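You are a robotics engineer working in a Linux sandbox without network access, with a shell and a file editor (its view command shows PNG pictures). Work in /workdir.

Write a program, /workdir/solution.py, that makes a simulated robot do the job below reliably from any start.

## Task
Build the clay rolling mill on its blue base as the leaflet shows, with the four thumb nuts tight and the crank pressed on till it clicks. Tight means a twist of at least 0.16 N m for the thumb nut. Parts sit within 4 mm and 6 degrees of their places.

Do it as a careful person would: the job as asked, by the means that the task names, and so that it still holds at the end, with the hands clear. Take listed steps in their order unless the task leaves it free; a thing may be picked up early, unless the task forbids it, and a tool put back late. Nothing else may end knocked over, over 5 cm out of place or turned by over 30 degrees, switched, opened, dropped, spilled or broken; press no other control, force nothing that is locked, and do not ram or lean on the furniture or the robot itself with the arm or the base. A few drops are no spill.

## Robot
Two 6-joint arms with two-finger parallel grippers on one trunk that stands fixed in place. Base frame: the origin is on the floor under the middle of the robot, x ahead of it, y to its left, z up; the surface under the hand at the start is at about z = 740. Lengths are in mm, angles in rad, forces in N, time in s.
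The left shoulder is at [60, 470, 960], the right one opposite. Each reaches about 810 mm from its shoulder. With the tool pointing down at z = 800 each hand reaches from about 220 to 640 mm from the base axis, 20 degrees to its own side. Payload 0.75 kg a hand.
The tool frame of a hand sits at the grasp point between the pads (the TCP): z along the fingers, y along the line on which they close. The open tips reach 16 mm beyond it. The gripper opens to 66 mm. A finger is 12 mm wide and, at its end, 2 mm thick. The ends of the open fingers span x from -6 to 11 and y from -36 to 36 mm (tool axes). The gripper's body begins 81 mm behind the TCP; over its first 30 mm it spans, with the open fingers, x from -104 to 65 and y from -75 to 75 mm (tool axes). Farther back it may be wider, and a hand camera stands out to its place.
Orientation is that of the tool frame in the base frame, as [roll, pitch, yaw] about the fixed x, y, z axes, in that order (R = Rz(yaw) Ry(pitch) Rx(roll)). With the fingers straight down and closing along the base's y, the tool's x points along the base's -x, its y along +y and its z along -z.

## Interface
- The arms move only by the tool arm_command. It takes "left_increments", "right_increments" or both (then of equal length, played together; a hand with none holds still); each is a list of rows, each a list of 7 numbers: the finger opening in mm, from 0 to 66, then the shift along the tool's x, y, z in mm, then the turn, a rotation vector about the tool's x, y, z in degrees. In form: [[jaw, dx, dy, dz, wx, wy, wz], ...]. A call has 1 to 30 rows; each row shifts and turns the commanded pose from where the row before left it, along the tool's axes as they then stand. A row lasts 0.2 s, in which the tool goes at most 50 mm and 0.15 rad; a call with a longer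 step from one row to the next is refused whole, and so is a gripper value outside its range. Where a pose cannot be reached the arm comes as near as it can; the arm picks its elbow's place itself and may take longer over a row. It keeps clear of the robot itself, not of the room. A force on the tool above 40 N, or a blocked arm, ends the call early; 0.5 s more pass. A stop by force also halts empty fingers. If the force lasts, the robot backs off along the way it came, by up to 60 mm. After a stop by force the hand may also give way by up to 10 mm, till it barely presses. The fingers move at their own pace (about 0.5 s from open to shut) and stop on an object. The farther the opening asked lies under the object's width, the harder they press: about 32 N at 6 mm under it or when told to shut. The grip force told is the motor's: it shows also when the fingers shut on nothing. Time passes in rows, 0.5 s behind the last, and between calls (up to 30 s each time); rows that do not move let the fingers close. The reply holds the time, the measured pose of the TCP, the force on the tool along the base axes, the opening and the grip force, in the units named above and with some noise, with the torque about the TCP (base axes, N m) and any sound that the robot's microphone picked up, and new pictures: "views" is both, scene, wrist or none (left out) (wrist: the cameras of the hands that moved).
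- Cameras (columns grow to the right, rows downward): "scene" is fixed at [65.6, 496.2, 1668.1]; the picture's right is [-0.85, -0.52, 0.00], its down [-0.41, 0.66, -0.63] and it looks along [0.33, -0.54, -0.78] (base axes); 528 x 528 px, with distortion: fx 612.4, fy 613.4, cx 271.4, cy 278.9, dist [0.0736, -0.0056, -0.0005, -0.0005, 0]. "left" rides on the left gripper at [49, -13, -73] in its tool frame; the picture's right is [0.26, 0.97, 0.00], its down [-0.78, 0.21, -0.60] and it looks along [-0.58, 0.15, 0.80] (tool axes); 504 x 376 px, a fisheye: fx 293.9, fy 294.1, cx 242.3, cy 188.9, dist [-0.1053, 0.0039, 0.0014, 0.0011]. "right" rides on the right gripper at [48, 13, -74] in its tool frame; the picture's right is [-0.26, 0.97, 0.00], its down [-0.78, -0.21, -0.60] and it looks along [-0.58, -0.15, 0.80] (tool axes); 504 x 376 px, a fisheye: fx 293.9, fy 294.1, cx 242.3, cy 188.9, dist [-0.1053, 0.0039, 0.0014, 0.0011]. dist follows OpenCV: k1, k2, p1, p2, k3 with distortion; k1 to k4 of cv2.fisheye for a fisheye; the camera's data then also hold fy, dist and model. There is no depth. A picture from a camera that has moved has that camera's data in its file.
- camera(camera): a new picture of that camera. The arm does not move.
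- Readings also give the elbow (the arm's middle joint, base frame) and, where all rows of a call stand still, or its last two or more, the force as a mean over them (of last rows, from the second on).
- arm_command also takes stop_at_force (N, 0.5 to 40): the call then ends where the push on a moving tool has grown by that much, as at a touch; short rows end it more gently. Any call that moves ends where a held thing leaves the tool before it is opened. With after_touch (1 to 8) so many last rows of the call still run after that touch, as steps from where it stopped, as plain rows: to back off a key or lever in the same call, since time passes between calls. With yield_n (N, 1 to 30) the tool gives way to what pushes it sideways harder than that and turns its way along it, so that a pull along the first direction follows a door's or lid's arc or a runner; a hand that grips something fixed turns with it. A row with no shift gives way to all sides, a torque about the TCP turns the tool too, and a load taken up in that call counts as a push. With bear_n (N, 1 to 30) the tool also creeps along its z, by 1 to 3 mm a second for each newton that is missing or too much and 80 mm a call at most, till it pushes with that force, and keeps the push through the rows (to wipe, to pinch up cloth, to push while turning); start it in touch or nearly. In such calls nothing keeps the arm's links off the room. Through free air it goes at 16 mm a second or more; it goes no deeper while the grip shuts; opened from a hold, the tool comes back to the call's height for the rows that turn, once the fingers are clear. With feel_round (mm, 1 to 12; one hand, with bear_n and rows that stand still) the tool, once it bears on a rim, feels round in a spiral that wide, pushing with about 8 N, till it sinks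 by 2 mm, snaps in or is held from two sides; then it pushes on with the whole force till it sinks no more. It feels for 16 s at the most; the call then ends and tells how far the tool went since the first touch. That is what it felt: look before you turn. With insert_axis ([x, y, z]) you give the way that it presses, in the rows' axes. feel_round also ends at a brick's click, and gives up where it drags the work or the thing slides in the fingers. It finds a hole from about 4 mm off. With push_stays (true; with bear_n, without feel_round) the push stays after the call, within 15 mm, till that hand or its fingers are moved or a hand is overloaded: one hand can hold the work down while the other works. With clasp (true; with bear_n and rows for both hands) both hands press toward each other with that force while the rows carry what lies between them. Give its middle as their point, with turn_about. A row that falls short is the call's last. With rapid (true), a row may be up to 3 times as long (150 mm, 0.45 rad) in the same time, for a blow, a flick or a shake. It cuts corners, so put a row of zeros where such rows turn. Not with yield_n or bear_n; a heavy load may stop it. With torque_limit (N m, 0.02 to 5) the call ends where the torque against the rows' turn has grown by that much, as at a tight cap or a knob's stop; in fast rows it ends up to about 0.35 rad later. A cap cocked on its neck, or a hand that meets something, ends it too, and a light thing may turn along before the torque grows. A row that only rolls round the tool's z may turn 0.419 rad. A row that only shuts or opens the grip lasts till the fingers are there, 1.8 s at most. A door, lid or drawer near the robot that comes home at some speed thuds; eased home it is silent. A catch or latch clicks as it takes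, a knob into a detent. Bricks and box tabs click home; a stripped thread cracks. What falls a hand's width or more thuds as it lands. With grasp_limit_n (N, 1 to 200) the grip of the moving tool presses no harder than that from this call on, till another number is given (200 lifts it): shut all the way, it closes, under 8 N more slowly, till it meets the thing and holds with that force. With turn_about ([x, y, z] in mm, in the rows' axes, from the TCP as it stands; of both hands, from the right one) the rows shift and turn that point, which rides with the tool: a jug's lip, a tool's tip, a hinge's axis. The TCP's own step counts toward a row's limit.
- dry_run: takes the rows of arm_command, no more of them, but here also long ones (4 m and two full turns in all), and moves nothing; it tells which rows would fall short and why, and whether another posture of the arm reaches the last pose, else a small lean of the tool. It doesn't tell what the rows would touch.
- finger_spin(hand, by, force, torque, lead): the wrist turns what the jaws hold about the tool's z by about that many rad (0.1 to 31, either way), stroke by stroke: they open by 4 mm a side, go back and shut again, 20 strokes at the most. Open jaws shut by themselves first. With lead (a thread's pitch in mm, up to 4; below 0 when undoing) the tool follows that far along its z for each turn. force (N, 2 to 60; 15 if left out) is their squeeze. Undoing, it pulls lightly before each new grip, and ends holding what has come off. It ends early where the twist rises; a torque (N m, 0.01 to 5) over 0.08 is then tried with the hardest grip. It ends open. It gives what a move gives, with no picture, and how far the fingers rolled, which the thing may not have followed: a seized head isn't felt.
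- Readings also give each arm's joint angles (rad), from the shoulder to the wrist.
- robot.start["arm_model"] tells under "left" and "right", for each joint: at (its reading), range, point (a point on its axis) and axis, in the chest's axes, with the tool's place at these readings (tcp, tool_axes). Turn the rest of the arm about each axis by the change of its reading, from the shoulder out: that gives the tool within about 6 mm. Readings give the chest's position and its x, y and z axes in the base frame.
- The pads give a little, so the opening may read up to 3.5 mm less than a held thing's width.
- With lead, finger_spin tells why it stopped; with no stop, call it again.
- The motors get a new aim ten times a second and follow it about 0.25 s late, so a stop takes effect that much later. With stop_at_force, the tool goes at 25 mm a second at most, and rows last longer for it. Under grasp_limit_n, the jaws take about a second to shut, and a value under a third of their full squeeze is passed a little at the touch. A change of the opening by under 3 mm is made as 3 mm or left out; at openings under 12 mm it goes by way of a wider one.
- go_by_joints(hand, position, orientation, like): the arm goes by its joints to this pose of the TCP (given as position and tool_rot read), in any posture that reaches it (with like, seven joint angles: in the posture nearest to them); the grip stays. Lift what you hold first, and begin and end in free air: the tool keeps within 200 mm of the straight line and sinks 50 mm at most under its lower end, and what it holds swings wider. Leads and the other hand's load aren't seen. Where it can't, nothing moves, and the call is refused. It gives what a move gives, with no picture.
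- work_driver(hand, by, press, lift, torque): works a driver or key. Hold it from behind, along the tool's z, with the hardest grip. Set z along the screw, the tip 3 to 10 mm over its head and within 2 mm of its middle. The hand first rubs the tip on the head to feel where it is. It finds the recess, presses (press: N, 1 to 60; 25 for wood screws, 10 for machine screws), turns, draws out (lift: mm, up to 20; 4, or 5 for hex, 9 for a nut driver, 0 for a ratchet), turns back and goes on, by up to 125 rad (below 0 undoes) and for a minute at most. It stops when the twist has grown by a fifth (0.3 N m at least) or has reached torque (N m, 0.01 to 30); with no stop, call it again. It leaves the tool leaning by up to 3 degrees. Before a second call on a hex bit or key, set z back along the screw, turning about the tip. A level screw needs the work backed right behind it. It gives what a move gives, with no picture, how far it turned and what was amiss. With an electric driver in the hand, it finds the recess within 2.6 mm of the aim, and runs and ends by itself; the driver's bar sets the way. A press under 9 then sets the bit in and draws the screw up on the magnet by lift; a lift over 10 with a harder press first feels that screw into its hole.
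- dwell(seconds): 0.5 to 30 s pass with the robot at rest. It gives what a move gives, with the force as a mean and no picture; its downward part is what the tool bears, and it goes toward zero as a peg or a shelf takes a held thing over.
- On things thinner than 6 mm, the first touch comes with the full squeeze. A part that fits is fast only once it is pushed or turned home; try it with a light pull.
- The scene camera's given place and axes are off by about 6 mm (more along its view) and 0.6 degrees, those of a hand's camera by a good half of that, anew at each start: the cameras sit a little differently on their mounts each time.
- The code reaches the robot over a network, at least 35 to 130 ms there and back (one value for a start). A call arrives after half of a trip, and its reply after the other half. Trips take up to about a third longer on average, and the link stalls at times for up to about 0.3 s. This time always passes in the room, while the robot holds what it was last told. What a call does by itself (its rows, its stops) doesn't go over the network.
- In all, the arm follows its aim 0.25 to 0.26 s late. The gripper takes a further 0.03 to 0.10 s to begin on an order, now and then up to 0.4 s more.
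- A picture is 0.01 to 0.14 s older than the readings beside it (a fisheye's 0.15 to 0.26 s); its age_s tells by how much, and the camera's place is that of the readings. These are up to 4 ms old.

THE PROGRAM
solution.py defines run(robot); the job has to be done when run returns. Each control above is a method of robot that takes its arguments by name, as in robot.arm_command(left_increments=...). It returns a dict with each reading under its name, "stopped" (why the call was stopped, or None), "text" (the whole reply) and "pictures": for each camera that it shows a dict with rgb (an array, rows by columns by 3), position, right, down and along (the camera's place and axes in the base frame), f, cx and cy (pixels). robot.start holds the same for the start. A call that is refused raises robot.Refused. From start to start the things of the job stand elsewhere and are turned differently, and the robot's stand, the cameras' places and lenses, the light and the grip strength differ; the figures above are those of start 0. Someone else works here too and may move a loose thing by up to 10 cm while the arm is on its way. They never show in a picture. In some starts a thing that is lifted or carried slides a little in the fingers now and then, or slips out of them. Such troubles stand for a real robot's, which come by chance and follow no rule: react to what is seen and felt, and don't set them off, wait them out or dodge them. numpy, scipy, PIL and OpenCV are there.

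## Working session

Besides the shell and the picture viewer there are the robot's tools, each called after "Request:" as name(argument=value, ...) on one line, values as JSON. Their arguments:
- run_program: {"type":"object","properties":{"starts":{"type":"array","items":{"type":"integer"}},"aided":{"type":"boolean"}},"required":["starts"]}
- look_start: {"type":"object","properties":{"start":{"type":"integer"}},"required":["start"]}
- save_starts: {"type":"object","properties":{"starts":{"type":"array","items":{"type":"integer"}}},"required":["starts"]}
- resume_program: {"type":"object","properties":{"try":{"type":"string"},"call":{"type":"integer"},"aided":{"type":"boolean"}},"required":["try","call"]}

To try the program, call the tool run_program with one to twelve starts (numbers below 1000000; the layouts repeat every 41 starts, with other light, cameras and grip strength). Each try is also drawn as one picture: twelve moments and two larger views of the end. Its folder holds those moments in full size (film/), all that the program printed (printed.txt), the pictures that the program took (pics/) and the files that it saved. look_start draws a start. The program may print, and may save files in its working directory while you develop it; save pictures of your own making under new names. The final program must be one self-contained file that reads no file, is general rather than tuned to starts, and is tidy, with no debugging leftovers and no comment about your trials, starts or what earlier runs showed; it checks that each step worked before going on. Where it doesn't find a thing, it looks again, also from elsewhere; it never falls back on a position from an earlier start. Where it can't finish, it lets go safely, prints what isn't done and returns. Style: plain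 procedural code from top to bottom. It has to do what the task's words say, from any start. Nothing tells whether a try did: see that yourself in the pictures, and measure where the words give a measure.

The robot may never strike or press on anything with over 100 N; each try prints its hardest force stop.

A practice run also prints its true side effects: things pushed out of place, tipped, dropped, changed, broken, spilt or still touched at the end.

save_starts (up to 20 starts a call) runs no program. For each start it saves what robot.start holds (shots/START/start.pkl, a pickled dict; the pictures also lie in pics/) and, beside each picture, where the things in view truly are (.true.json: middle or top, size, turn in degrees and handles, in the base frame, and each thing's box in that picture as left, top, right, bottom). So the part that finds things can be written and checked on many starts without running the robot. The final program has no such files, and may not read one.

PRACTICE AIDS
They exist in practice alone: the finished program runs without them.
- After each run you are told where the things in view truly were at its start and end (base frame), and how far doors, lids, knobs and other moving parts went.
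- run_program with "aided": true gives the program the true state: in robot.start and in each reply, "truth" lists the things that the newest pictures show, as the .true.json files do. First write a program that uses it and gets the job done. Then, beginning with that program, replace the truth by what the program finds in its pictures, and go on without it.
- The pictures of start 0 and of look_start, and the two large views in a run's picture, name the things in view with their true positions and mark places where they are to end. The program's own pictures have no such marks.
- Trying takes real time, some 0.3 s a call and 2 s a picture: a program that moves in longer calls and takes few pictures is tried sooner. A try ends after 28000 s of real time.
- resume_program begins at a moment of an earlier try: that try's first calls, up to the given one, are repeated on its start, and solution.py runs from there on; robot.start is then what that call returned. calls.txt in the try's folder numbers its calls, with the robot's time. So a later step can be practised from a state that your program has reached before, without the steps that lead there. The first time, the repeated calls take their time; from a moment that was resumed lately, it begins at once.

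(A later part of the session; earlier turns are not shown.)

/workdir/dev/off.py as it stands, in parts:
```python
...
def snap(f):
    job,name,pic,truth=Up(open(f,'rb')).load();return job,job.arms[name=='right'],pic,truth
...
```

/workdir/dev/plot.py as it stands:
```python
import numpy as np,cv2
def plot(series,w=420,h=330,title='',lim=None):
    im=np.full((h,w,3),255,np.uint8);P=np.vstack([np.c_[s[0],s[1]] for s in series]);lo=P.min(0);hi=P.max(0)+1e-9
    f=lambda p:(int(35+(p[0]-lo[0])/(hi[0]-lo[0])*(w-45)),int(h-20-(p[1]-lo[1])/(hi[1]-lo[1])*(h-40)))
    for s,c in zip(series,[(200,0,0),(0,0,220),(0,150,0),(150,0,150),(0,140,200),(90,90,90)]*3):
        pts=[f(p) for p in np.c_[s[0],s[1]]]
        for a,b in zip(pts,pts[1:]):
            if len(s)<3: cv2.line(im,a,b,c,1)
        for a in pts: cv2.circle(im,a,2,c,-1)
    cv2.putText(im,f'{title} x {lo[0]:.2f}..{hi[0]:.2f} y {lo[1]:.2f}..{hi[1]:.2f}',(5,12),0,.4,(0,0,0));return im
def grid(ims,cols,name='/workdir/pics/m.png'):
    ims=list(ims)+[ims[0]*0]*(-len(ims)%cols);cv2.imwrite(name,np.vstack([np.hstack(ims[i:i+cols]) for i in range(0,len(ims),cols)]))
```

```bash
cd /workdir && cat dev/src/h_hands.py dev/src/i_task.py
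```

```text
# ---------------------------------------------------------------- looking, taking and setting down

# Where the left hand looks from at first: place, bearing and lean. The right hand does the same, mirrored.
SURVEY = [((300, 70, 965), -15, 0), ((390, 120, 965), -50, 5), ((400, 210, 960), 0, -10), ((270, 220, 945), 10, -10),
          ((260, 420, 945), 0, -10), ((420, 420, 950), 0, -10), ((520, 320, 960), -25, -10), ((450, 150, 965), -100, 10),
          ((330, 120, 930), 40, 10)]
PARKED = ((230, 400, 1000), 0, 0)


def sided(arm, p, yaw, lean):
    return pointing(np.multiply(p, (1, arm.side, 1)), arm.side * yaw, lean)


def swing(job, arm, T):
    """Moves by the joints to a pose high over the table."""
    follow(job, arm, np.linspace(arm.joints, joints_of(arm, T), 8)[1:])


def look(job, arm):
    """Takes a picture with a hand's camera and learns from it. A base that has been missed is sought all around."""
    rest(job, arm, views="wrist")
    view = study(job, arm, job.reply["pictures"][arm.name])
    if job.base.missed > 1:
        guesses = [shift((x, y, 0)) @ upright(job.base) @ spin(Z * a * DEG)
                   for x, y, a in product(range(-105, 106, 35), range(-105, 106, 35), (0, -16, 16)) if np.hypot(x, y) < 125]
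        refit(job, view, arm, job.base, guesses, (12, 12, 0), (0, 0, 6))
    map_table(job, arm, view)
    return view


def park(job, arm):
    if apart(arm.read, sided(arm, *PARKED))[0] > 60:
        follow(job, arm, path_to(job, arm, sided(arm, *PARKED)))


def travel(job, arm, T, alone=True):
    """Brings the tool to T over the top of everything, with the other hand out of the way."""
    for other in job.arms:
        if alone and other is not arm:
            park(job, other)
    for _ in range(3):
        if follow(job, arm, path_to(job, arm, T), 35 if arm.held is None else 25):
            return
    raise Trouble(f"the {arm.name} arm is held up")


def survey(job):
    """Looks over the whole table with both hands' cameras. Each further survey does so from a little higher up."""
    replies, higher = [], shift(Z * 0.4 * min(job.looks, 100))
    swing(job, job.arms[1], sided(job.arms[1], *PARKED))
    for arm in job.arms:
        for pose in SURVEY:
            swing(job, arm, higher @ sided(arm, *pose))
            rest(job, arm, views="wrist")
            replies.append((arm, job.reply))
        arm.mount = find_mount(arm, [reply["pictures"][arm.name] for _, reply in replies[-len(SURVEY):]])
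        swing(job, arm, sided(arm, *PARKED))
    study_all(job, replies)
    note_reply(job, job.reply)
    if not of_kind(job, BASE):
        raise Trouble("the base is not in sight")
    job.base = of_kind(job, BASE)[0]
    if abs(heading(job.base.pose)) > np.pi / 2:
        put_on_table(job, job.base, job.base.pose @ spin(Z * np.pi), 2, 1)
    rollers = of_kind(job, IDLER)[:1] + of_kind(job, DRIVER)[:1]
    if len(rollers) == 2:
        middle = np.mean([spot(t) for t in rollers], 0)
        add_thing(job, REST, frame(upright(rollers[0])[:3, :3], [*middle[:2], TABLE]), 0, 0)
    find_bounds(job)
    return True


def just_seen(job, thing):
    return known(job, thing) and thing.seen_at == job.looks


def views_of(job, p):
    """Poses from which a hand's camera shows a place and what lies around it, the easiest first."""
    views = []
    for arm, yaw in product(job.arms, range(-180, 180, 60)):
        T = within_reach(arm, pointing((*(p[:2] - 25 * turn(Z * yaw * DEG)[:2, 0]), 945), yaw, -5))
        T = T if reach(arm, T) < FULL_REACH - 20 else shift(-20 * unit((p - arm.shoulder) * [1, 1, 0])) @ T
        cost = strain(arm, T) + norm(T[:2, 3] - p[:2]) / 15 + abs(yaw) / 60
        if cost < 20 and T[0, 3] > 200 and clearance(job, T, 66, obstacles(job)) > 20:
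            views.append((cost, arm, T))
    return [view[1:] for view in sorted(views, key=lambda v: v[0])]


def search(job, kind, found):
    """Looks around where a thing of this kind was last, then over the whole table, till found() holds."""
    views = views_of(job, job.last_place[kind.name])[:4] if kind.name in job.last_place else []
    for arm, T in views + [(arm, sided(arm, *pose)) for arm in job.arms for pose in SURVEY]:
        if found():
            return
        arm.jaw = 66.0
        travel(job, arm, T)
        look(job, arm)
    if not found():
        raise Trouble(f"no {kind.name} is in sight")


def find_base(job):
    job.last_place[BASE.name] = spot(job.base)
    search(job, BASE, lambda: job.base.missed < 2)


def need_mill(job):
    """Makes sure that the last picture showed the base, or a part on it, where it is expected."""
    if not any(t.seen_at == job.looks for t in job.things if job.base is t or job.base is t.carrier):
        job.base.missed += 2
        raise Trouble("the base is not where it was")


def on_mill(job, thing):
    return (np.abs(apply(inverse(place_of(job.base)), spot(thing))[:2]) < BASE.solids[0].b[:2]).all()


def take(job, thing, way):
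    """Takes a thing from where it lies."""
    arm, planned, name = way.arm, place_of(thing), thing.kind.name
    arm.jaw = way.jaw
    for back in (65, 25):
        T = backed(place_of(thing) @ way.tool, back)
        if back > 25:
            travel(job, arm, T)
        else:
            glide(job, arm, T)
        look(job, arm)
        if not just_seen(job, thing) or apart(planned, place_of(thing))[0] > 8:
            raise Trouble(f"the {name} is not where it was")
    T = place_of(thing) @ way.tool
    settle(job, arm, backed(T, 25), 1.2, tries=4)
    glide(job, arm, shift(Z) @ T, 8)
    if settle(job, arm, T, 1.0, slack=(0.5, 0.5, 0.6), tries=6) > 4.5:
        glide(job, arm, backed(T, 65))
        raise Trouble(f"the fingers do not get round the {name}")
    off = to_step(inverse(true_pose(arm)) @ T) * [1, 0, 1, 0, 1, 0]
    grip(job, arm, 0)
    if not near_width(arm, way.hold.width):
        grip(job, arm, way.jaw)
        glide(job, arm, backed(T, 65))
        raise Trouble(f"the fingers missed the {name}")
    if not on_mill(job, thing):
        thing.lay = place_of(thing)
    thing.carrier, thing.pose, arm.held, arm.width = arm, from_step(off) @ way.held, thing, way.hold.width
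    loosen_in_hand(job, arm, 1.5, 2, afresh=True)
    glide(job, arm, within_reach(arm, shift(Z * 30) @ T), 8)
    check_hand(job, arm)


def loosen_in_hand(job, arm, mm, degrees, afresh=False):
    """A held thing is centred by the pads, but may slide along them and swivel between them."""
    loosen(job, arm.held, (mm, 0.25 * afresh, mm), (0.6 * afresh, degrees, 0.8 * afresh), afresh, true_pose(arm))


def check_hand(job, arm):
    """Takes a look, and finds anew how the thing sits in the fingers."""
    loosen_in_hand(job, arm, 0.4, 0.7)
    view = look(job, arm)
    slips = [shift((x, 0, z)) @ spin(Y * a * DEG, 12 * Z) for x, z, a in product((0, -6, 6), (0, -6, 6), (0, -12, 12))]
    refit(job, view, arm, arm.held, [S @ arm.held.pose for S in slips], (2.5, 0.2, 2.5), (0.5, 5, 0.5), true_pose(arm))


def let_go(job, arm, opening, back=45):
    """Opens the fingers without a jerk and draws them back."""
    thing, T = arm.held, true_pose(arm)
    grip(job, arm, opening)
    arm.held = None
    put_on_table(job, thing, T @ thing.pose, 2, 2)
    glide(job, arm, backed(true_pose(arm), back), 10)


def feed(job, arm, T, pace=6.0, extra=0.0, out=Z):
    """Feeds the tool against the direction `out` to T, or `extra` farther if it can. Tells how far it falls short."""
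    glide(job, arm, shift(-out * extra) @ T, pace, free=False)
    for _ in range(2):
        short = out @ (true_pose(arm) - T)[:3, 3]
        if short > 1:
            nudge(job, arm, correction(arm, shift(out * max(0, short - 5)) @ T, np.zeros(3), (0.5, 0.5, 0.5))[0])
    return out @ (true_pose(arm) - T)[:3, 3]


def set_down(job, arm, goal):
    """Stands the held thing on the table."""
    thing = arm.held
    way = way_to_put(job, arm, alike_goals(thing.kind, goal), inverse(thing.pose), arm.width + 6, obstacles(job), grace=2.5)
    goal = way.goal if way.cost < np.inf else goal
    travel(job, arm, within_reach(arm, shift(Z * 20) @ goal @ inverse(thing.pose)))
    check_hand(job, arm)
    T = goal @ inverse(thing.pose)
    settle(job, arm, shift(Z * 12) @ T, 2, tries=3)
    feed(job, arm, T, extra=1.5)
    let_go(job, arm, arm.width + 10)
    put_on_table(job, thing, frame(goal[:3, :3], [*spot(thing)[:2], goal[2, 3]]), 2, 3)
    look(job, arm)


def move_part(job, way):
    way.thing.moves += 1
    take(job, way.thing, way.take)
    set_down(job, way.take.arm, way.goal)


def empty_hands(job):
    """Puts back whatever a hand still holds."""
    for arm in job.arms:
        if arm.held is not None:
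            set_down(job, arm, arm.held.lay)


# ---------------------------------------------------------------- the job

def both_to(job, poses, pace=6.0):
    """Moves both tools at once, in step, on straight lines."""
    count = int(max(apart(arm.aim, T)[0] for arm, T in zip(job.arms, poses)) / pace) + 1
    moves = []
    for arm, T in zip(job.arms, poses):
        path = [joints_for(arm, between(arm.aim, T, (k + 1) / count)) for k in range(count)]
        moves.append((arm, aims_along(arm, path)))
        arm.aim = T
    return play(job, moves)


def draw_base(job, route):
    """Takes the base by its two near studs and slides it along the route."""
    holds = [stud_hold(job, arm, route) for arm in job.arms]
    if any(hold is None for hold in holds):
        raise Trouble("the hands cannot get at the base's studs")
    for arm, hold in zip(job.arms, holds):
        arm.jaw = 26.0
        travel(job, arm, backed(place_of(job.base) @ hold, 75), alone=arm is job.arms[0])
        look(job, arm)
        need_mill(job)
        if apart(route[0], place_of(job.base))[0] > 15:
            return
        glide(job, arm, backed(place_of(job.base) @ hold, 40))
        settle(job, arm, backed(place_of(job.base) @ hold, 40), 1.5)
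        glide(job, arm, place_of(job.base) @ hold, 8)
        settle(job, arm, place_of(job.base) @ hold, 1.0)
    for arm in job.arms:
        grip(job, arm, 0)
        arm.aim = true_pose(arm)
    if all(near_width(arm, 8) for arm in job.arms):
        aimed = here = upright(job.base)
        holds = [inverse(here) @ true_pose(arm) for arm in job.arms]
        for goal in route[1:]:
            for _ in range(9):
                miss = goal[:3, 3] - here[:3, 3]
                if norm(miss) < 4 and abs(heading(here)) < 1.5 * DEG or apart(aimed, here)[0] > 45:
                    break
                aimed = shift(miss * min(1, 45 / norm(miss))) @ aimed @ spin(-0.6 * Z * heading(here))
                ended = both_to(job, [aimed @ hold for hold in holds])
                left, right = (true_pose(arm)[:3, 3] for arm in job.arms)
                across = [holds[0][:3, 3] - holds[1][:3, 3], left - right]
                R = turn(Z * np.diff([np.arctan2(v[1], v[0]) for v in across])[0])
                middle = (left + right - R @ (holds[0][:3, 3] + holds[1][:3, 3])) / 2
                here = frame(R, [*middle[:2], TABLE])
                if not ended:
                    aimed = here
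                    for arm in job.arms:
                        arm.aim = true_pose(arm)
        both_to(job, [true_pose(arm) for arm in job.arms])
        put_on_table(job, job.base, here, 5, 3)
    for arm in job.arms:
        grip(job, arm, 26)
    for arm in job.arms:
        glide(job, arm, backed(true_pose(arm), 75))
        look(job, arm)
    for arm in job.arms:
        park(job, arm)


def persist(job, tries, step, *arguments):
    """Repeats a step till it tells that it is done. After a mishap it starts anew from what is seen."""
    trouble = Trouble("it takes too many steps")
    for _ in range(tries):
        try:
            empty_hands(job)
            if step(job, *arguments):
                return
        except Trouble as mishap:
            trouble = mishap
    raise trouble


def bring_base_near(job):
    """One step toward having the base where both hands can work on it upright."""
    find_base(job)
    if job.route is None or apart(job.route[0], place_of(job.base))[0] > 15:
        job.route = route_for_base(job)
    if awkwardness(job, upright(job.base)) < awkwardness(job, job.route[-1]) + 1.5:
        return True
    for kind in KINDS[1:]:
        search(job, kind, lambda: len(loose(job, kind)) == kind.count)
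    way = next_clearing(job, job.route)
    if way is None:
        draw_base(job, job.route)
    else:
        move_part(job, way)
    return False


# ---------------------------------------------------------------- fitting the parts

ROLL_END, PITCH, TIGHT = 2.8, 1.25, 0.3


def tool_for(job, arm, seat, distance_out):
    """Where the tool stands when the part that it holds is that far from its seat."""
    return place_of(job.base) @ shift(seat.out * distance_out) @ seat.goal @ inverse(arm.held.pose)


def way_left(job, seat, thing):
    return seat.out @ (inverse(place_of(job.base)) @ place_of(thing) - seat.goal)[:3, 3]


def aim_at_seat(job, arm, seat):
    """Chooses how the held part is to sit, from how it lies in the fingers now."""
    way = way_to_fit(job, arm, seat, place_of(job.base), inverse(arm.held.pose), arm.width, obstacles(job), 2.5)
    if way.cost == np.inf:
        raise Trouble(f"the {seat.kind.name} cannot be fitted as it is held")
    seat.goal, seat.drop = inverse(place_of(job.base)) @ way.goal, way.drop


def start_part(job, arm, seat):
    """Brings the held part onto its studs or its shaft, or into its grooves. Tells how far it has still to go."""
    depth = 9 if seat.kind in (NUT, CRANK) else max(seat.drop, seat.entry - 14)
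    u, v = across(seat.out)
    for aside in (0 * u, 0 * u, u, -u, v, -v):
        glide(job, arm, tool_for(job, arm, seat, seat.entry + 5), 8)
        settle(job, arm, tool_for(job, arm, seat, seat.entry + 5), 1.0, arm.held.pose[:3, 3], tries=5)
        check_hand(job, arm)
        aside = shift(1.5 * aside)
        settle(job, arm, aside @ tool_for(job, arm, seat, seat.entry + 4), 0.4, arm.held.pose[:3, 3])
        if feed(job, arm, aside @ tool_for(job, arm, seat, depth), 3, out=place_of(job.base)[:3, :3] @ seat.out) < 3.5:
            return depth
    glide(job, arm, tool_for(job, arm, seat, seat.entry + 22), 8)
    raise Trouble(f"the {seat.kind.name} does not go in")


def tuck_board(job, arm, seat):
    """Dips one corner of the board's foot into the pocket, slides it into the pocket's corner and stands the board up."""
    def tipped(corner, share, inset, depth):
        low = seat.pose[:3, 3] + corner * (9.5, 29.5, 0)
        tilt = spin(share * np.array([-2.5 * corner[1], 5 * corner[0], 0]) * DEG, low)
        aside = shift((1.1 - inset) * corner + (seat.entry - depth) * Z)
        return place_of(job.base) @ aside @ tilt @ seat.goal @ inverse(arm.held.pose)

    corners = sorted((np.array([s, t, 0]) for s in PAIR for t in PAIR), key=lambda c: strain(arm, tipped(c, 1, 3, -5), 2.5))
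    for corner in corners[0], corners[0], corners[1]:
        glide(job, arm, tipped(corner, 1, 3, -6), 8)
        settle(job, arm, tipped(corner, 1, 3, -6), 1.0, arm.held.pose[:3, 3], tries=5)
        check_hand(job, arm)
        settle(job, arm, tipped(corner, 1, 3, -3), 0.5, arm.held.pose[:3, 3])
        for stage in (1, 3, 3), (1, -2, 4.5), (0.6, -0.5, 7.5), (0, 1.1, 8.5):
            feed(job, arm, tipped(corner, *stage), 2)
        check_hand(job, arm)
        if way_left(job, seat, arm.held) < 3:
            return 0
    glide(job, arm, tool_for(job, arm, seat, seat.entry + 22), 8)
    raise Trouble(f"the {seat.kind.name} does not go in")


def hand_over(job, arm, seat, pose):
    """From now on the base carries the seat's part."""
    arm.held, seat.part = None, seat.part or arm.held
    seat.part.carrier, seat.part.pose = job.base, pose
    loosen(job, seat.part, (0.7, 0.7, 1.5), 0.7, afresh=True)


def lower_part(job, arm, seat, depth):
    """Lowers a block, a roller or a board as far as it goes freely, and lets it go."""
    short = 0
    while depth > seat.drop and short < 3.5:
        depth = max(seat.drop, depth - 30)
        short = feed(job, arm, tool_for(job, arm, seat, depth), 8)
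    grip(job, arm, arm.width + 5)
    hand_over(job, arm, seat, seat.goal)
    glide(job, arm, backed(true_pose(arm), 25), 10)


def draw_tight(job, arm):
    """Turns a nut on in small steps. Tells whether the twist has come to TIGHT."""
    twists = [0]
    while len(twists) < 12 and arm.joints[5] < ROLL_END + 0.1:
        roll(job, arm, joints_of(arm, arm.command)[5] + 3 * DEG)
        twists.append(job.reply[arm.name + "_torque"][2])
        if min(twists[-2:]) > TIGHT - 0.05 and max(twists[-2:]) > TIGHT:
            return True
    return False


def tighten(job, arm, seat):
    """Runs the nut that the fingers hold on its stud down the thread, stroke by stroke, and draws it tight."""
    height = 7.0
    for _ in range(16):
        before = arm.joints[5]
        met = not roll(job, arm, ROLL_END, 0.4 if height > 3.5 else 0.2, torque_limit=0.12)
        seat.tight = met and draw_tight(job, arm)
        height -= PITCH * (arm.joints[5] - before) / (2 * np.pi)
        grip(job, arm, 37)
        arm.command = pose_of(arm, np.r_[joints_of(arm, arm.command)[:5], arm.joints[5]])
        hand_over(job, arm, seat, shift(Z * max(height, 0)) @ seat.pose)
        if seat.tight:
            return
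        roll(job, arm, -ROLL_END)
        look(job, arm)
        height = seat.part.pose[2, 3] - seat.pose[2, 3]
        T = frame(true_pose(arm)[:3, :3], apply(place_of(job.base) @ seat.pose, Z * (height + 20.5)))
        settle(job, arm, T, 1.2, slack=(0.5, 0.5, 0.8), tries=3)
        grip(job, arm, 0)
        if not near_width(arm, 25):
            break
    grip(job, arm, 37)


def press_crank(job, arm, seat):
    """Presses the crank along its shaft, straight and ever harder, till it clicks, and lets it go."""
    hub, inward, job.clicked = arm.held.pose[:3, 3], -place_of(job.base)[:3, :3] @ seat.out, False
    for _ in range(8):
        left = way_left(job, seat, arm.held)
        if left > 2 and not job.clicked:
            nudge(job, arm, correction(arm, tool_for(job, arm, seat, left - 2.5), hub, (0.5,) * 3)[0])
    for force in range(6, 32, 2):
        if not job.clicked:
            push(job, arm, tool_for(job, arm, seat, way_left(job, seat, arm.held)), hub, force * inward)
    play(job, [(arm, [arm.joints])])
    if not job.clicked:
        glide(job, arm, tool_for(job, arm, seat, seat.entry + 15), 5)
        raise Trouble("the crank does not click")
    grip(job, arm, 14)
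    hand_over(job, arm, seat, seat.goal)
    glide(job, arm, shift(-3 * Y) @ backed(true_pose(arm), 25), 8)


def sits(job, arm, seat):
    """Takes a look, and tells whether the part is in its seat rather than hung up above it or gone."""
    if seat.kind is CRANK:
        guesses = [seat.pose @ spin(Y * a * DEG) for a in range(0, 360, 12)]
    else:
        guesses = [shift(Z * up) @ seat.goal @ spin(7 * DEG * tilt)
                   for up in (0, 4, 8, 14, *range(20, int(seat.entry) + 5, 8)) for tilt in (0 * X, X, -X, Y, -Y)]
    refit(job, look(job, arm), arm, seat.part, guesses, 1.5, 3)
    off, axis = inverse(seat.goal) @ seat.part.pose, 1 if seat.kind in (IDLER, DRIVER, CRANK) else 2
    return just_seen(job, seat.part) and norm(off[:3, 3]) < 4.5 and off[axis, axis] > np.cos(6 * DEG)


def check_seat(job, arm, seat):
    """Looks at a fitted part from up to three places. One that does not sit counts as loose again."""
    thing, views = seat.part, views_of(job, spot(seat.part))[:2]
    while not sits(job, arm, seat):
        if not views:
            if not just_seen(job, thing):
                seat.part = None
                forget(job, thing)
            elif seat.kind is not NUT:
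                seat.part, thing.pose, thing.carrier = None, place_of(thing), None
                loosen(job, thing, 2, 2, afresh=True)
            raise Trouble(f"the {seat.kind.name} does not sit in its place")
        arm, T = views.pop(0)
        arm.jaw = 66.0
        travel(job, arm, T)
        hand_over(job, arm, seat, seat.goal)


def fit_part(job, arm, seat):
    """Brings the held part to its seat, leaves it there and makes sure that it sits."""
    aim_at_seat(job, arm, seat)
    travel(job, arm, tool_for(job, arm, seat, seat.entry + 22))
    check_hand(job, arm)
    need_mill(job)
    aim_at_seat(job, arm, seat)
    depth = tuck_board(job, arm, seat) if seat.kind is BOARD else start_part(job, arm, seat)
    if seat.kind is NUT:
        tighten(job, arm, seat)
    elif seat.kind is CRANK:
        press_crank(job, arm, seat)
    else:
        lower_part(job, arm, seat, depth)
    glide(job, arm, shift(Z * 30) @ true_pose(arm))
    check_seat(job, arm, seat)
    seat.done = seat.kind is not NUT or seat.tight


def fill_seat(job, seat):
    """One step toward having a part in this seat."""
    if seat.part is not None:
        raise Trouble(f"the {seat.kind.name} is stuck, or does not come tight")
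    if seat is job.seats[0] and not bring_base_near(job):
        return False
    find_base(job)
    search(job, seat.kind, lambda: loose(job, seat.kind))
    thing = max(loose(job, seat.kind), key=lambda t: on_mill(job, t))
    site, cloud = place_of(job.base), obstacles(job, thing)
    fitting = fitting_holds(job, seat, site, cloud)
    way = direct_way(job, seat.kind, place_of(thing), fitting, cloud)
    if way.cost < np.inf:
        take(job, thing, way)
        fit_part(job, way.arm, seat)
        return seat.done
    way = next_move(job, thing, fitting, mill_cloud(job, site, seat), GRID[:0])
    if way.cost == np.inf:
        raise Trouble(f"no hand gets hold of the {seat.kind.name}")
    move_part(job, way)
    return False


def begin(robot):
    arms = [make_arm(robot.start, name) for name in ("left", "right")]
    return Record(robot=robot, arms=arms, seats=make_seats(), things=[], base=None, route=None, count=0, looks=0,
                  leaflet=(720, 0), last_place={}, clicked=False, watched=np.zeros(len(GRID)), bare=np.zeros(len(GRID)))


def clear_hands(job):
    for arm in job.arms:
        park(job, arm)
    return True


def run(robot):
    job = begin(robot)
    try:
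        persist(job, 3, survey)
        for seat in job.seats:
            if not seat.done:
                persist(job, 40 if seat is job.seats[0] else 12, fill_seat, seat)
    except Trouble as trouble:
        print(f"Stopped, as {trouble}. Not fitted:", ", ".join(seat.kind.name for seat in job.seats if not seat.done))
    try:
        persist(job, 3, clear_hands)
    except Trouble as trouble:
        print(f"The hands are not clear, as {trouble}.")
```

```bash
cd /workdir && cat dev/p.sh dev/ed.py; ls runs | tail -30; grep -l "slipped" runs/03[0-6]*/out.txt; grep -H "slipped" runs/03[0-6]*/out.txt; for d in runs/036*; do echo $d $(cat $d/printed.txt | head -3 | cut -c1-200); done
```

```text
p () 
{ 
    awk -v a=$2 -v b=$3 '{n=substr($0,2,4)+0} n>=a && n<=b' runs/$1/out.txt | grep -v CHECKP | cut -c1-${4:-150}
}
def sub(f,a,b):
    f='/workdir/dev/'+f
    s=open(f).read(); assert a in s,(f,a); open(f,'w').write(s.replace(a,b,1))
def fun(f,name,new):
    """replace a top-level function"""
    import re
    f='/workdir/dev/'+f;s=open(f).read()
    m=re.search(r'^def '+name+r'\(.*?(?=^\S|\Z)',s,re.S|re.M) 
    a=s.index('def '+name+'(');m=re.search(r'\n\n\n(?=\S)|\n*\Z',s[a:]);b=a+m.start()
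    new=new.strip('\n')
    s=s[:a]+new+s[b:] if new else s[:a]+s[a+m.end():]
    open(f,'w').write(s)
028_start4
029_start4
030_start4
031_start4
032_start1
032_start2
033_start1
033_start2
034_start2
035_start10
035_start11
035_start12
035_start5
035_start6
035_start7
035_start8
035_start9
036_start10
036_start13
036_start14
036_start15
036_start16
036_start17
036_start18
036_start19
036_start20
036_start21
036_start22
036_start23
037_start0
runs/036_start10/out.txt
runs/036_start18/out.txt
runs/036_start19/out.txt
runs/036_start20/out.txt
runs/036_start10/out.txt:[ 549]       TROUBLE the thumb nut slipped out of the fingers
runs/036_start18/out.txt:[ 703]       TROUBLE the thumb nut slipped out of the fingers
runs/036_start19/out.txt:[ 559]     TROUBLE the cap slipped out of the fingers
runs/036_start20/out.txt:[ 161]       TROUBLE the idle roller slipped out of the fingers
runs/036_start20/out.txt:[ 532]     TROUBLE the thumb nut slipped out of the fingers
runs/036_start10 solution.py:1284: RuntimeWarning: invalid value encountered in sqrt allowed = np.sqrt(FULL_REACH NOTES.md __pycache__ dev pics runs shots solution.py start0 stats.py stats2.py 2 - wrist[2] NOTES.md __pycache__ dev pics runs shots solution.py start0 stats.py stats2.py 2) Stopped, as the thumb nut is not where it was. Not fitted: thumb nut, thumb nut, thumb nut, crank
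runs/036_start13
runs/036_start14
runs/036_start15 Stopped, as no hand gets hold of the cap. Not fitted: cap, cap, thumb nut, thumb nut, thumb nut, thumb nut, crank
runs/036_start16
runs/036_start17 Stopped, as no hand gets hold of the thumb nut. Not fitted: thumb nut, thumb nut, thumb nut, crank
runs/036_start18 Stopped, as no thumb nut is in sight. Not fitted: thumb nut, crank
runs/036_start19 Stopped, as no cap is in sight. Not fitted: cap, thumb nut, thumb nut, thumb nut, thumb nut, crank
runs/036_start20 Stopped, as the thumb nut is not where it was. Not fitted: thumb nut, crank
runs/036_start21
runs/036_start22
runs/036_start23
```

```bash
cd /workdir && cat dev/off.py && cat dev/t8.py && grep -n "TROUBLE\|CHECKPOINT\|FORGET" runs/036_start19/out.txt | tail -30
```

```text
import glob,pickle,sys,time,json
exec(''.join(open(f).read() for f in sorted(glob.glob('/workdir/dev/src/[a-y]*.py'))))
np.set_printoptions(suppress=True,linewidth=170,precision=2)
NAMES={'rolling mill base':BASE,'bearing block':BEARING,'spacer block':SPACER,'cap block':CAP,'idle roller':IDLER,'drive roller':DRIVER,'feed board':BOARD,'thumb nut':NUT,'hand crank':CRANK,'roller rest':REST}
def tpose(t):
    k=NAMES[t['name']];c=np.array(t['centre']);y=t['yaw']*DEG
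    if k in(IDLER,DRIVER): return frame(turn(Z*(y+np.pi)),c)@shift([0,10*(k is DRIVER),0])
    if k is CRANK: return frame(turn(Z*y),c)@shift([-22.5,27,0])
    return frame(turn(Z*(y+np.pi/2)),[c[0],c[1],740])
def alltruth(log):
    T={}
    for r in log:
        tr=r.get('truth',[]);tr=tr['things'] if isinstance(tr,dict) else tr
        for t in tr:
            if t['name'] in NAMES: T[(t['name'],round(t['centre'][0]/4),round(t['centre'][1]/4))]=t
    return [(NAMES[t['name']],tpose(t)) for t in T.values()]
def newjob(start):
    job=Record(arms=[make_arm(start,h) for h in('left','right')],things=[],count=0,doubt=np.diag(np.tile(ARM_SPREAD,2)**2),looks=0,robot=None,leaflet=(720,0),last_place={},base=None,watched=np.zeros(len(GRID)),bare=np.zeros(len(GRID)))
    for a in job.arms: a.mount=find_mount(a,[start['pictures'][a.name]])
    return job
def overlay(job,view,arm,sc=1.25,things=None):
    im=cv2.resize((255*(view.lens['rgb'][:,:,::-1]/255.)**.75).astype(np.uint8),None,fx=sc,fy=sc,interpolation=cv2.INTER_CUBIC)
    cam=inverse(true_pose(arm)@arm.mount);sc_=[(t,cam@place_of(t)) for t in job.things]
    for t,C in sc_:
        e=outline(t.kind,inverse(C)[:3,3]);e=e[in_sight(view,t.kind,C,e[:,:3],[(o.kind,inverse(D)) for o,D in sc_ if o is not t])]
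        if len(e):
            for q in project(view.lens,apply(C,e[:,:3])): cv2.circle(im,tuple(np.round(((q+.5)*sc-.5)*4).astype(int)),3,(255,0,255) if t.seen_at==job.looks else (0,255,255),-1,cv2.LINE_AA,2)
    return im

def topview(job,sc=.55,extra=None,title=''):
    im=np.zeros((65,121,3),np.uint8);im[...]=(255*job.bare/np.maximum(job.watched,1)).reshape(65,121,1)*.7;im[(job.watched==0).reshape(65,121)]=(80,0,0)
    im=cv2.resize(im[::-1,::-1],None,fx=10*sc,fy=10*sc,interpolation=cv2.INTER_NEAREST)
    f=lambda P:np.c_[(605-P[:,1])*sc,(795-P[:,0])*sc]
    col=dict(blue=(200,90,0),green=(0,160,0),red=(0,0,220),orange=(0,120,255),yellow=(0,220,230),wood=(90,150,200),black=(30,30,30),white=(255,255,255))
    for t in sorted(job.things,key=lambda t:-t.kind.radius*(t.kind in(BASE,REST))):
        for s,r in zip(t.kind.solids,t.kind.rims): cv2.fillConvexPoly(im,cv2.convexHull(f(apply(place_of(t),r)).astype(np.int32)),col.get(s.colour,(90,60,120)))
    if extra is not None:
        for p in f(extra).astype(int): cv2.circle(im,tuple(p),1,(255,0,255),-1)
    cv2.putText(im,title,(5,15),0,.5,(0,255,255));return im
ALLKINDS={k.name:k for k in KINDS+[REST]}
class Up(pickle.Unpickler):
    def persistent_load(s,i): return None if i=='robot' else ALLKINDS[i]
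def snap(f):
    job,name,pic,truth=Up(open(f,'rb')).load();return job,job.arms[name=='right'],pic,truth
def ck(f): return Up(open(f,'rb')).load()
from off import *
from plot import grid
import os
FIX={13:(470,50),39:(470,50),15:(520,-50),24:(470,150),30:(470,-100)}
def truthjob(s):
    st=pickle.load(open(f'/workdir/shots/{s}/start.pkl','rb'))
    job=Record(arms=[make_arm(st,h) for h in('left','right')],things=[],count=0,doubt=np.diag(np.tile(ARM_SPREAD,2)**2),looks=0,robot=None,seats=make_seats())
    for k,T in alltruth([dict(truth=json.load(open(f'/workdir/shots/{s}/pics/000_{c}.true.json'))) for c in('scene','left','right')]): add_thing(job,k,T,1,1)
    if not of_kind(job,BASE): add_thing(job,BASE,shift([*FIX[s],740]),1,1)
    job.base=of_kind(job,BASE)[0];b=spot(job.base);job.leaflet=(b[0]+185,b[1]);job.edge=b[0]-225;job.base.pose=shift(b)
    if not of_kind(job,REST): d,i=of_kind(job,DRIVER)[0],of_kind(job,IDLER)[0];add_thing(job,REST,frame(d.pose[:3,:3],(spot(d)+spot(i))/2-22*Z),1,1)
    ymin=min(spot(t)[1] for t in job.things)-30
    job.watched=np.ones(len(GRID));job.bare=1.*((GRID[:,0]>b[0]-225)&(GRID[:,0]<b[0]+185)&(GRID[:,1]>ymin)&(GRID[:,1]<480))
    for t in job.things: job.bare[grid_index(cloud_of([t]))]=0
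    return job
def moved(job,t,T):
    if t.kind not in(IDLER,DRIVER): job.bare[grid_index(cloud_of([t]))]=1
    t.pose=T
def desc(w): return f'{w.arm.name[0]}{w.hold.lean}'+('T' if abs(w.tool[2,1])>.1 else '')
def sim(s):
    job=truthjob(s);out=[];t0=time.time();ims=[topview(job,.3,title=str(s))]
    try:
        route=route_for_base(job);out.append(f'{route[0][:2,3].round()}->{route[-1][:2,3].round()}{"L"*(len(route)-2)} a{awkwardness(job,route[-1]):.1f}')
        for _ in range(20):
            w=next_clearing(job,route)
            if w is None: break
            t=w.thing;t.moves+=1
            out.append(f'{t.kind.name[:3]}:{desc(w.take)}');moved(job,t,w.goal)
        h=[stud_hold(job,a,route) for a in job.arms];out.append('|'+''.join('LANE:'+t.kind.name for t in job.things if t is not job.base and in_lane(t,route))+''.join('NOHOLD' if x is None else '' for x in h))
        moved(job,job.base,route[-1]);ims.append(topview(job,.3))
        for seat in job.seats:
            for _ in range(4):
                t=next(p for q,p in pairs(job) if q is seat);site=place_of(job.base);cl=obstacles(job,t)
                f=fitting_holds(job,seat,site,cl);w=direct_way(job,t.kind,place_of(t),f,cl)
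                if w.cost>9:
                    r=next_move(job,t,f,mill_cloud(job,site,seat),GRID[:0])
                    if r.cost<1e9 and (w.cost>1e9 or _==0 and r.cost<w.cost-2): out.append(f'({r.thing.kind.name[:3]}:{desc(r.take)})');moved(job,r.thing,r.goal);continue
                if w.cost>1e9: raise Trouble(f'NO WAY {t.kind.name} {spot(t).round()} fits {len(f)}')
                if w.cost>7 or t.kind is CRANK: out.append(f'{t.kind.name[:3]}={desc(w)}c{w.cost:.0f}')
                moved(job,t,seat.pose);t.carrier=job.base;seat.part=t;break
    except Trouble as e: out.append('TROUBLE '+str(e))
    print(s,round(time.time()-t0),' '.join(out),flush=True);return ims[-1]
if __name__=='__main__':
    from multiprocessing import Pool
    S=[int(a) for a in sys.argv[1:]] or range(40)
    with Pool(2) as p: ims=p.map(sim,S,1)
    grid([i[20:-5,10:-10] for i in ims],min(5,len(ims)))
389:[ 605] CHECKPOINT fill_seat clock 926 real 743
396:[ 618]     FORGET feed board#350@[224. -87. 740.]
405:[ 635]     FORGET thumb nut#351@[ 344. -126.  740.]
415:[ 651]   TROUBLE no cap is in sight
416:[ 651] CHECKPOINT fill_seat clock 1026 real 808
431:[ 681]     FORGET thumb nut#445@[ 343. -126.  740.]
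441:[ 697]   TROUBLE no cap is in sight
442:[ 697] CHECKPOINT fill_seat clock 1126 real 856
449:[ 710]     FORGET feed board#543@[225. -75. 740.]
458:[ 727]     FORGET thumb nut#544@[ 342. -127.  740.]
468:[ 743]   TROUBLE no cap is in sight
469:[ 743] CHECKPOINT fill_seat clock 1227 real 909
484:[ 773]     FORGET thumb nut#649@[ 343. -127.  740.]
494:[ 789]   TROUBLE no cap is in sight
495:[ 789] CHECKPOINT fill_seat clock 1327 real 971
510:[ 819]     FORGET thumb nut#745@[ 343. -127.  740.]
520:[ 835]   TROUBLE no cap is in sight
521:[ 835] CHECKPOINT fill_seat clock 1427 real 1027
536:[ 865]     FORGET thumb nut#835@[ 342. -126.  740.]
546:[ 881]   TROUBLE no cap is in sight
547:[ 881] CHECKPOINT fill_seat clock 1526 real 1080
562:[ 911]     FORGET thumb nut#932@[ 342. -126.  740.]
572:[ 927]   TROUBLE no cap is in sight
573:[ 927] CHECKPOINT fill_seat clock 1626 real 1136
582:[ 944]     FORGET feed board#1032@[251. 375. 740.]
589:[ 957]     FORGET thumb nut#1023@[ 340. -126.  740.]
599:[ 973]   TROUBLE no cap is in sight
600:[ 973] CHECKPOINT fill_seat clock 1727 real 1188
615:[1003]     FORGET thumb nut#1113@[ 340. -127.  740.]
625:[1019]   TROUBLE no cap is in sight
```

```bash
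cd /workdir && ls runs/036_start10 | grep -v "^[sv][0-9]\|^ck" ; python3 - <<'E'
import pickle,sys
sys.path.insert(0,'dev')
from off import *
for run,call,name in (('036_start10',549,'thumb nut'),('036_start18',703,'thumb nut'),('036_start20',532,'thumb nut'),('036_start19',559,'cap block'),('036_start20',161,'idle roller')):
    fs=sorted(glob.glob(f'runs/{run}/s[0-9]*.pkl'));fs=[f for f in fs if int(f[-8:-4])>call][:8]
    seen=set()
    for f in fs:
        job,arm,pic,tr=snap(f)
        for t in tr:
            if t['name']==name:
                key=tuple(np.round(t['centre']))
                if key not in seen: seen.add(key);print(run,f[-8:-4],{k:v for k,v in t.items() if k not in('name','box','boxes')})
E
```

```text
calls.txt
film
film.png
out.txt
pics
printed.txt
solution.py
trace.pkl
036_start10 0552 {'centre': [318.0, -138.0, 749.0], 'size': [26.0, 26.0, 18.0], 'yaw': 168.0, 'tilt': 0, 'foot_top_z': [740.0, 758.0]}
036_start10 0552 {'centre': [365.0, 87.0, 862.0], 'size': [26.0, 26.0, 18.0], 'yaw': -49.0, 'tilt': 0, 'foot_top_z': [853.0, 871.0]}
036_start10 0552 {'centre': [378.0, -140.0, 749.0], 'size': [26.0, 26.0, 18.0], 'yaw': 38.0, 'tilt': 0, 'foot_top_z': [740.0, 758.0]}
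036_start10 0552 {'centre': [586.0, 157.0, 749.0], 'size': [26.0, 26.0, 18.0], 'yaw': 7.0, 'tilt': 0, 'foot_top_z': [740.0, 758.0]}
036_start10 0566 {'centre': [319.0, -133.0, 802.0], 'size': [26.0, 26.0, 18.0], 'yaw': 169.0, 'tilt': 1, 'foot_top_z': [793.0, 812.0]}
036_start10 0568 {'centre': [280.0, 162.0, 811.0], 'size': [26.0, 26.0, 18.0], 'yaw': -139.0, 'tilt': 1, 'foot_top_z': [801.0, 820.0]}
036_start10 0577 {'centre': [284.0, 162.0, 749.0], 'size': [26.0, 26.0, 18.0], 'yaw': -141.0, 'tilt': 0, 'foot_top_z': [740.0, 758.0]}
036_start18 0705 {'centre': [127.0, -199.0, 13.0], 'size': [26.0, 26.0, 18.0], 'yaw': -26.0, 'tilt': 90, 'foot_top_z': [-5.0, 31.0]}
036_start18 0705 {'centre': [473.0, -136.0, 749.0], 'size': [26.0, 26.0, 18.0], 'yaw': 134.0, 'tilt': 0, 'foot_top_z': [740.0, 758.0]}
036_start18 0705 {'centre': [362.0, 98.0, 862.0], 'size': [26.0, 26.0, 18.0], 'yaw': -63.0, 'tilt': 0, 'foot_top_z': [853.0, 871.0]}
036_start18 0705 {'centre': [308.0, 97.0, 862.0], 'size': [26.0, 26.0, 18.0], 'yaw': -31.0, 'tilt': 0, 'foot_top_z': [853.0, 871.0]}
036_start18 0713 {'centre': [473.0, -138.0, 779.0], 'size': [26.0, 26.0, 18.0], 'yaw': 134.0, 'tilt': 0, 'foot_top_z': [770.0, 788.0]}
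036_start18 0715 {'centre': [366.0, -35.0, 897.0], 'size': [26.0, 26.0, 18.0], 'yaw': 135.0, 'tilt': 1, 'foot_top_z': [888.0, 907.0]}
036_start18 0721 {'centre': [365.0, -33.0, 881.0], 'size': [26.0, 26.0, 18.0], 'yaw': 136.0, 'tilt': 2, 'foot_top_z': [871.0, 890.0]}
036_start18 0734 {'centre': [365.0, -34.0, 869.0], 'size': [26.0, 26.0, 18.0], 'yaw': -18.0, 'tilt': 0, 'foot_top_z': [860.0, 878.0]}
036_start18 0740 {'centre': [365.0, -34.0, 868.0], 'size': [26.0, 26.0, 18.0], 'yaw': 27.0, 'tilt': 0, 'foot_top_z': [859.0, 877.0]}
036_start18 0748 {'centre': [365.0, -34.0, 867.0], 'size': [26.0, 26.0, 18.0], 'yaw': 62.0, 'tilt': 0, 'foot_top_z': [858.0, 876.0]}
036_start20 0534 {'centre': [597.0, 50.0, 749.0], 'size': [26.0, 26.0, 18.0], 'yaw': 159.0, 'tilt': 0, 'foot_top_z': [740.0, 758.0]}
036_start20 0534 {'centre': [358.0, 118.0, 862.0], 'size': [26.0, 26.0, 18.0], 'yaw': -100.0, 'tilt': 0, 'foot_top_z': [853.0, 871.0]}
036_start20 0534 {'centre': [589.0, -171.0, 749.0], 'size': [26.0, 26.0, 18.0], 'yaw': 52.0, 'tilt': 0, 'foot_top_z': [740.0, 758.0]}
036_start20 0534 {'centre': [470.0, 153.0, 752.0], 'size': [26.0, 26.0, 18.0], 'yaw': -14.0, 'tilt': 52, 'foot_top_z': [733.0, 771.0]}
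036_start20 0545 {'centre': [597.0, 51.0, 776.0], 'size': [26.0, 26.0, 18.0], 'yaw': 159.0, 'tilt': 0, 'foot_top_z': [767.0, 785.0]}
036_start20 0547 {'centre': [480.0, 158.0, 775.0], 'size': [26.0, 26.0, 18.0], 'yaw': 114.0, 'tilt': 2, 'foot_top_z': [765.0, 785.0]}
036_start20 0556 {'centre': [466.0, 159.0, 751.0], 'size': [26.0, 26.0, 18.0], 'yaw': 119.0, 'tilt': 23, 'foot_top_z': [736.0, 766.0]}
036_start20 0556 {'centre': [456.0, 137.0, 752.0], 'size': [26.0, 26.0, 18.0], 'yaw': 18.0, 'tilt': 53, 'foot_top_z': [733.0, 771.0]}
036_start20 0564 {'centre': [467.0, 160.0, 781.0], 'size': [26.0, 26.0, 18.0], 'yaw': 119.0, 'tilt': 20, 'foot_top_z': [767.0, 796.0]}
036_start19 0561 {'centre': [333.0, 90.0, 838.0], 'size': [20.0, 78.0, 30.0], 'yaw': -88.0, 'tilt': 0, 'foot_top_z': [823.0, 853.0]}
036_start19 0561 {'centre': [335.0, -41.0, 852.0], 'size': [20.0, 78.0, 30.0], 'yaw': 92.0, 'tilt': 5, 'foot_top_z': [834.0, 869.0]}
036_start20 0163 {'centre': [445.0, 268.0, 762.0], 'size': [32.0, 32.0, 156.0], 'yaw': -4.0, 'tilt': 90, 'foot_top_z': [741.0, 782.0]}
036_start20 0174 {'centre': [442.0, 268.0, 791.0], 'size': [32.0, 32.0, 156.0], 'yaw': -5.0, 'tilt': 90, 'foot_top_z': [771.0, 811.0]}
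036_start20 0176 {'centre': [331.0, 54.0, 821.0], 'size': [32.0, 32.0, 156.0], 'yaw': 0.0, 'tilt': 90, 'foot_top_z': [801.0, 841.0]}
036_start20 0183 {'centre': [330.0, 53.0, 806.0], 'size': [32.0, 32.0, 156.0], 'yaw': -2.0, 'tilt': 89, 'foot_top_z': [785.0, 827.0]}
036_start20 0197 {'centre': [332.0, 52.0, 785.0], 'size': [32.0, 32.0, 156.0], 'yaw': 1.0, 'tilt': 90, 'foot_top_z': [767.0, 804.0]}
```

```bash
cd /workdir && . dev/p.sh; p 036_start19 520 562 170; grep -n "need_mill\|base is not where" runs/03[56]*/out.txt | head
```

```text
[ 521]     look r gap34.4 cap112:1.0/0.9/s3.9 thu86:1.0/1.0/s0.7
[ 522]     settle [-0.3 -0.9 -0.1] [-0.4  0.3  0.3] F [ 7.5  5.6 -6.6]
[ 526]     settle [-0.4 -0.2  0.3] [-0.  -0.1  0. ] F [-12.6  -7.5   4.1]
[ 527]     grip r 0 gap 19.2 force 33.2
[ 529]     look r gap19.2 thu86:0.9/1.0/s0.9 cap112:0.8/1.0/s1.4 HELD  [ 0.5  0.3 30.4]
[ 529]     fit_part right seat:cap[  0.  -66.2  83. ]
[ 531]       look r gap19.2 dri90:0.8/0.7/s2.6 fee114:1.0/1.0/s3.0 spa81:0.7/1.0/s4.1 cap83:1.0/0.9/s1.5 cap112:0.9/1.0/s1.3 HELD  [ 0.4  0.4 30.5]
[ 534]       settle [-0.8  0.4 -0.5] [-0.3  0.3 -0.2] F [ 6.4  9.2 -3.4]
[ 535]       look r gap19.2 dri90:0.8/0.8/s3.5 fee78:1.0/1.0/s3.2 fee114:0.8/1.0/s2.3 spa81:0.8/0.9/s2.3 cap83:1.0/1.0/s1.0 cap112:0.9/1.0/s0.8 HELD  [ 0.4  0.4 30.5]
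[ 539]       settle [-0.1 -0.1  0.2] [-0.   0.1 -0.2] F [ -7.  -12.8  -1.4]
[ 540]       feed [340.  -45.9 883. ] miss [ 0.2 -0.8 -0.4] [-0.3  0.2  0.2] F [3.2 4.3 4.4]
[ 540]       lower_part right seat:cap[  0.  -66.2  83. ] 29.0
[ 543]         feed [339.9 -45.8 858. ] miss [ -0.3  -1.3 -10.2] [-1.1  0.4 -0.2] F [-2.5 -3.  20.2]
[ 544]         grip r 25 gap 25.9 force 1.9
[ 547]       look r gap25.2 dri90:0.8/0.9/s3.2 fee114:1.0/1.0/s1.9 spa81:0.8/0.9/s4.8 cap83:0.9/0.9/s0.6 cap112:0.8/0.7/s2.0
[ 547]       refit cap [ 0.4  0.3 15.6  4.4 -0.4 -0.2] 0.90
[ 549]       look r gap65.9 bas77:0.5/0.6/s5.2 dri90:0.9/0.9/s3.2 spa81:1.0/1.0/s4.9 cap83:0.9/1.0/s1.6 cap112:0.9/0.6/s2.6
[ 549]       refit cap [-1.   0.7 13.3  1.3 -0.2 -0.3] 0.98
[ 551]       look r gap65.9 bas77:0.6/0.9/s1.9 dri90:0.8/0.9/s2.3 spa81:1.0/1.0/s2.0
[ 551]       refit cap [-0.7  0.7 15.2  2.6 -0.1 -0.1] 0.95
[ 551]       TROUBLE the cap does not sit in its place
[ 551] fill_seat seat:cap[  0.  -66.2  83. ]
[ 551]   take cap#112@[338. -45. 839.] way(right c1.9 lean0 at[ 0.  0. 31.] jaw34)
[ 553]     look r gap34.0 bas77:0.4/0.9/s0.8 cap112:0.9/1.0/s0.6 dri90:0.8/1.0/s3.6 cap83:1.0/0.9/s0.7
[ 555]     look r gap34.0 cap112:0.9/0.9/s1.1 dri90:0.8/0.9/s1.9 idl80:0.4/0.8/s3.7 fee78:0.8/1.0/s2.2 fee114:1.0/1.0/s2.5 spa81:0.9/1.0/s1.8 cap83:1.0/1.0/s0.9
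[ 555]     settle [-0.6  0.1  0.4] [ 0.2 -0.1 -0.1] F [2.7 2.8 5.5]
[ 557]     settle [ 0.2 -0.4 -0.8] [-0.   0.   0.1] F [2.7 3.4 5.2]
[ 558]     grip r 0 gap 19.2 force 32.9
[ 559]     !! arm_command stopped: stopped in row 6 (right hand): the held thing left the tool; the commanded pose is now the | 
[ 559]     FORGET cap#112@[337. -47. 870.]
[ 559]     TROUBLE the cap slipped out of the fingers
[ 559] fill_seat seat:cap[  0.  -66.2  83. ]
[ 561]   look r gap65.9 dri90:0.9/0.9/s1.5 cap83:0.9/1.0/s1.6
runs/036_start23/out.txt:253:[ 404]       TROUBLE the base is not where it was
runs/036_start23/out.txt:273:[ 428]       TROUBLE the base is not where it was
runs/036_start23/out.txt:293:[ 452]       TROUBLE the base is not where it was
runs/036_start23/out.txt:313:[ 475]       TROUBLE the base is not where it was
runs/036_start23/out.txt:333:[ 497]       TROUBLE the base is not where it was
runs/036_start23/out.txt:353:[ 521]       TROUBLE the base is not where it was
runs/036_start23/out.txt:373:[ 549]       TROUBLE the base is not where it was
runs/036_start23/out.txt:394:[ 575]       TROUBLE the base is not where it was
runs/036_start23/out.txt:414:[ 594]       TROUBLE the base is not where it was
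```

```bash
cd /workdir && cat dev/x7.py | head -50; grep CHECKPOINT runs/036_start13/out.txt | head -12; cat runs/036_start13/calls.txt | tail -3
```

```text
def experiment(job):
    job.seats[14].pose=shift((0,-81,83));job.seats[14].entry=17
    arm=job.arms[1];seat=job.seats[14];job.robot=DEV.robot
    try: fill_seat(job,seat)
    except Trouble as t: say(t)
    crank=arm.held
    B=place_of(job.base);G=inverse(B)@place_of(crank);raised=np.arctan2(G[2,0],G[0,0])
    def st(l):
        tr={t['name']:(t['centre'],t['yaw'],t['tilt']) for t in DEV.truth}
        m=to_step(inverse(B@seat.pose)@place_of(crank)@spin(Y*raised))
        say(l,'hub',m[:3],m[3:]/DEG,'cmd-read',arm.command[:3,3]-arm.read[:3,3],'F',job.reply['right_contact_force'],'gap',arm.gap,'crank',tr.get('hand crank'),'drv',tr.get('drive roller'),'base',tr.get('rolling mill base'),job.reply.get('heard'))
    st('on');checkpoint(job,'on')
    for k in range(22):
        y=(inverse(B@seat.pose)@place_of(crank))[1,3]
        T=B@seat.pose@shift(Y*(y+2))@spin(X*1*DEG)@spin(-Y*raised)@inverse(crank.pose)
        ok=nudge(job,arm,correction(arm,T,crank.pose[:3,3],(.5,.5,.5))[0]);st(k)
        if not ok or job.reply.get('heard'): break
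    look(job,arm)
[  39] CHECKPOINT fill_seat clock 71 real 146
[  39]   CHECKPOINT bring_base_near clock 71 real 146
[  39]     CHECKPOINT move_part clock 71 real 158
[  64] CHECKPOINT fill_seat clock 130 real 195
[  64]   CHECKPOINT bring_base_near clock 130 real 195
[  64]     CHECKPOINT move_part clock 130 real 206
[  85] CHECKPOINT fill_seat clock 163 real 228
[  85]   CHECKPOINT bring_base_near clock 163 real 228
[  85]     CHECKPOINT draw_base clock 163 real 241
[ 121] CHECKPOINT fill_seat clock 225 real 274
[ 121]   CHECKPOINT bring_base_near clock 225 real 274
[ 123] CHECKPOINT fill_seat clock 231 real 282
887 1383.5 s arm_command
888 1384.3 s arm_command
889 1388.9 s arm_command
```

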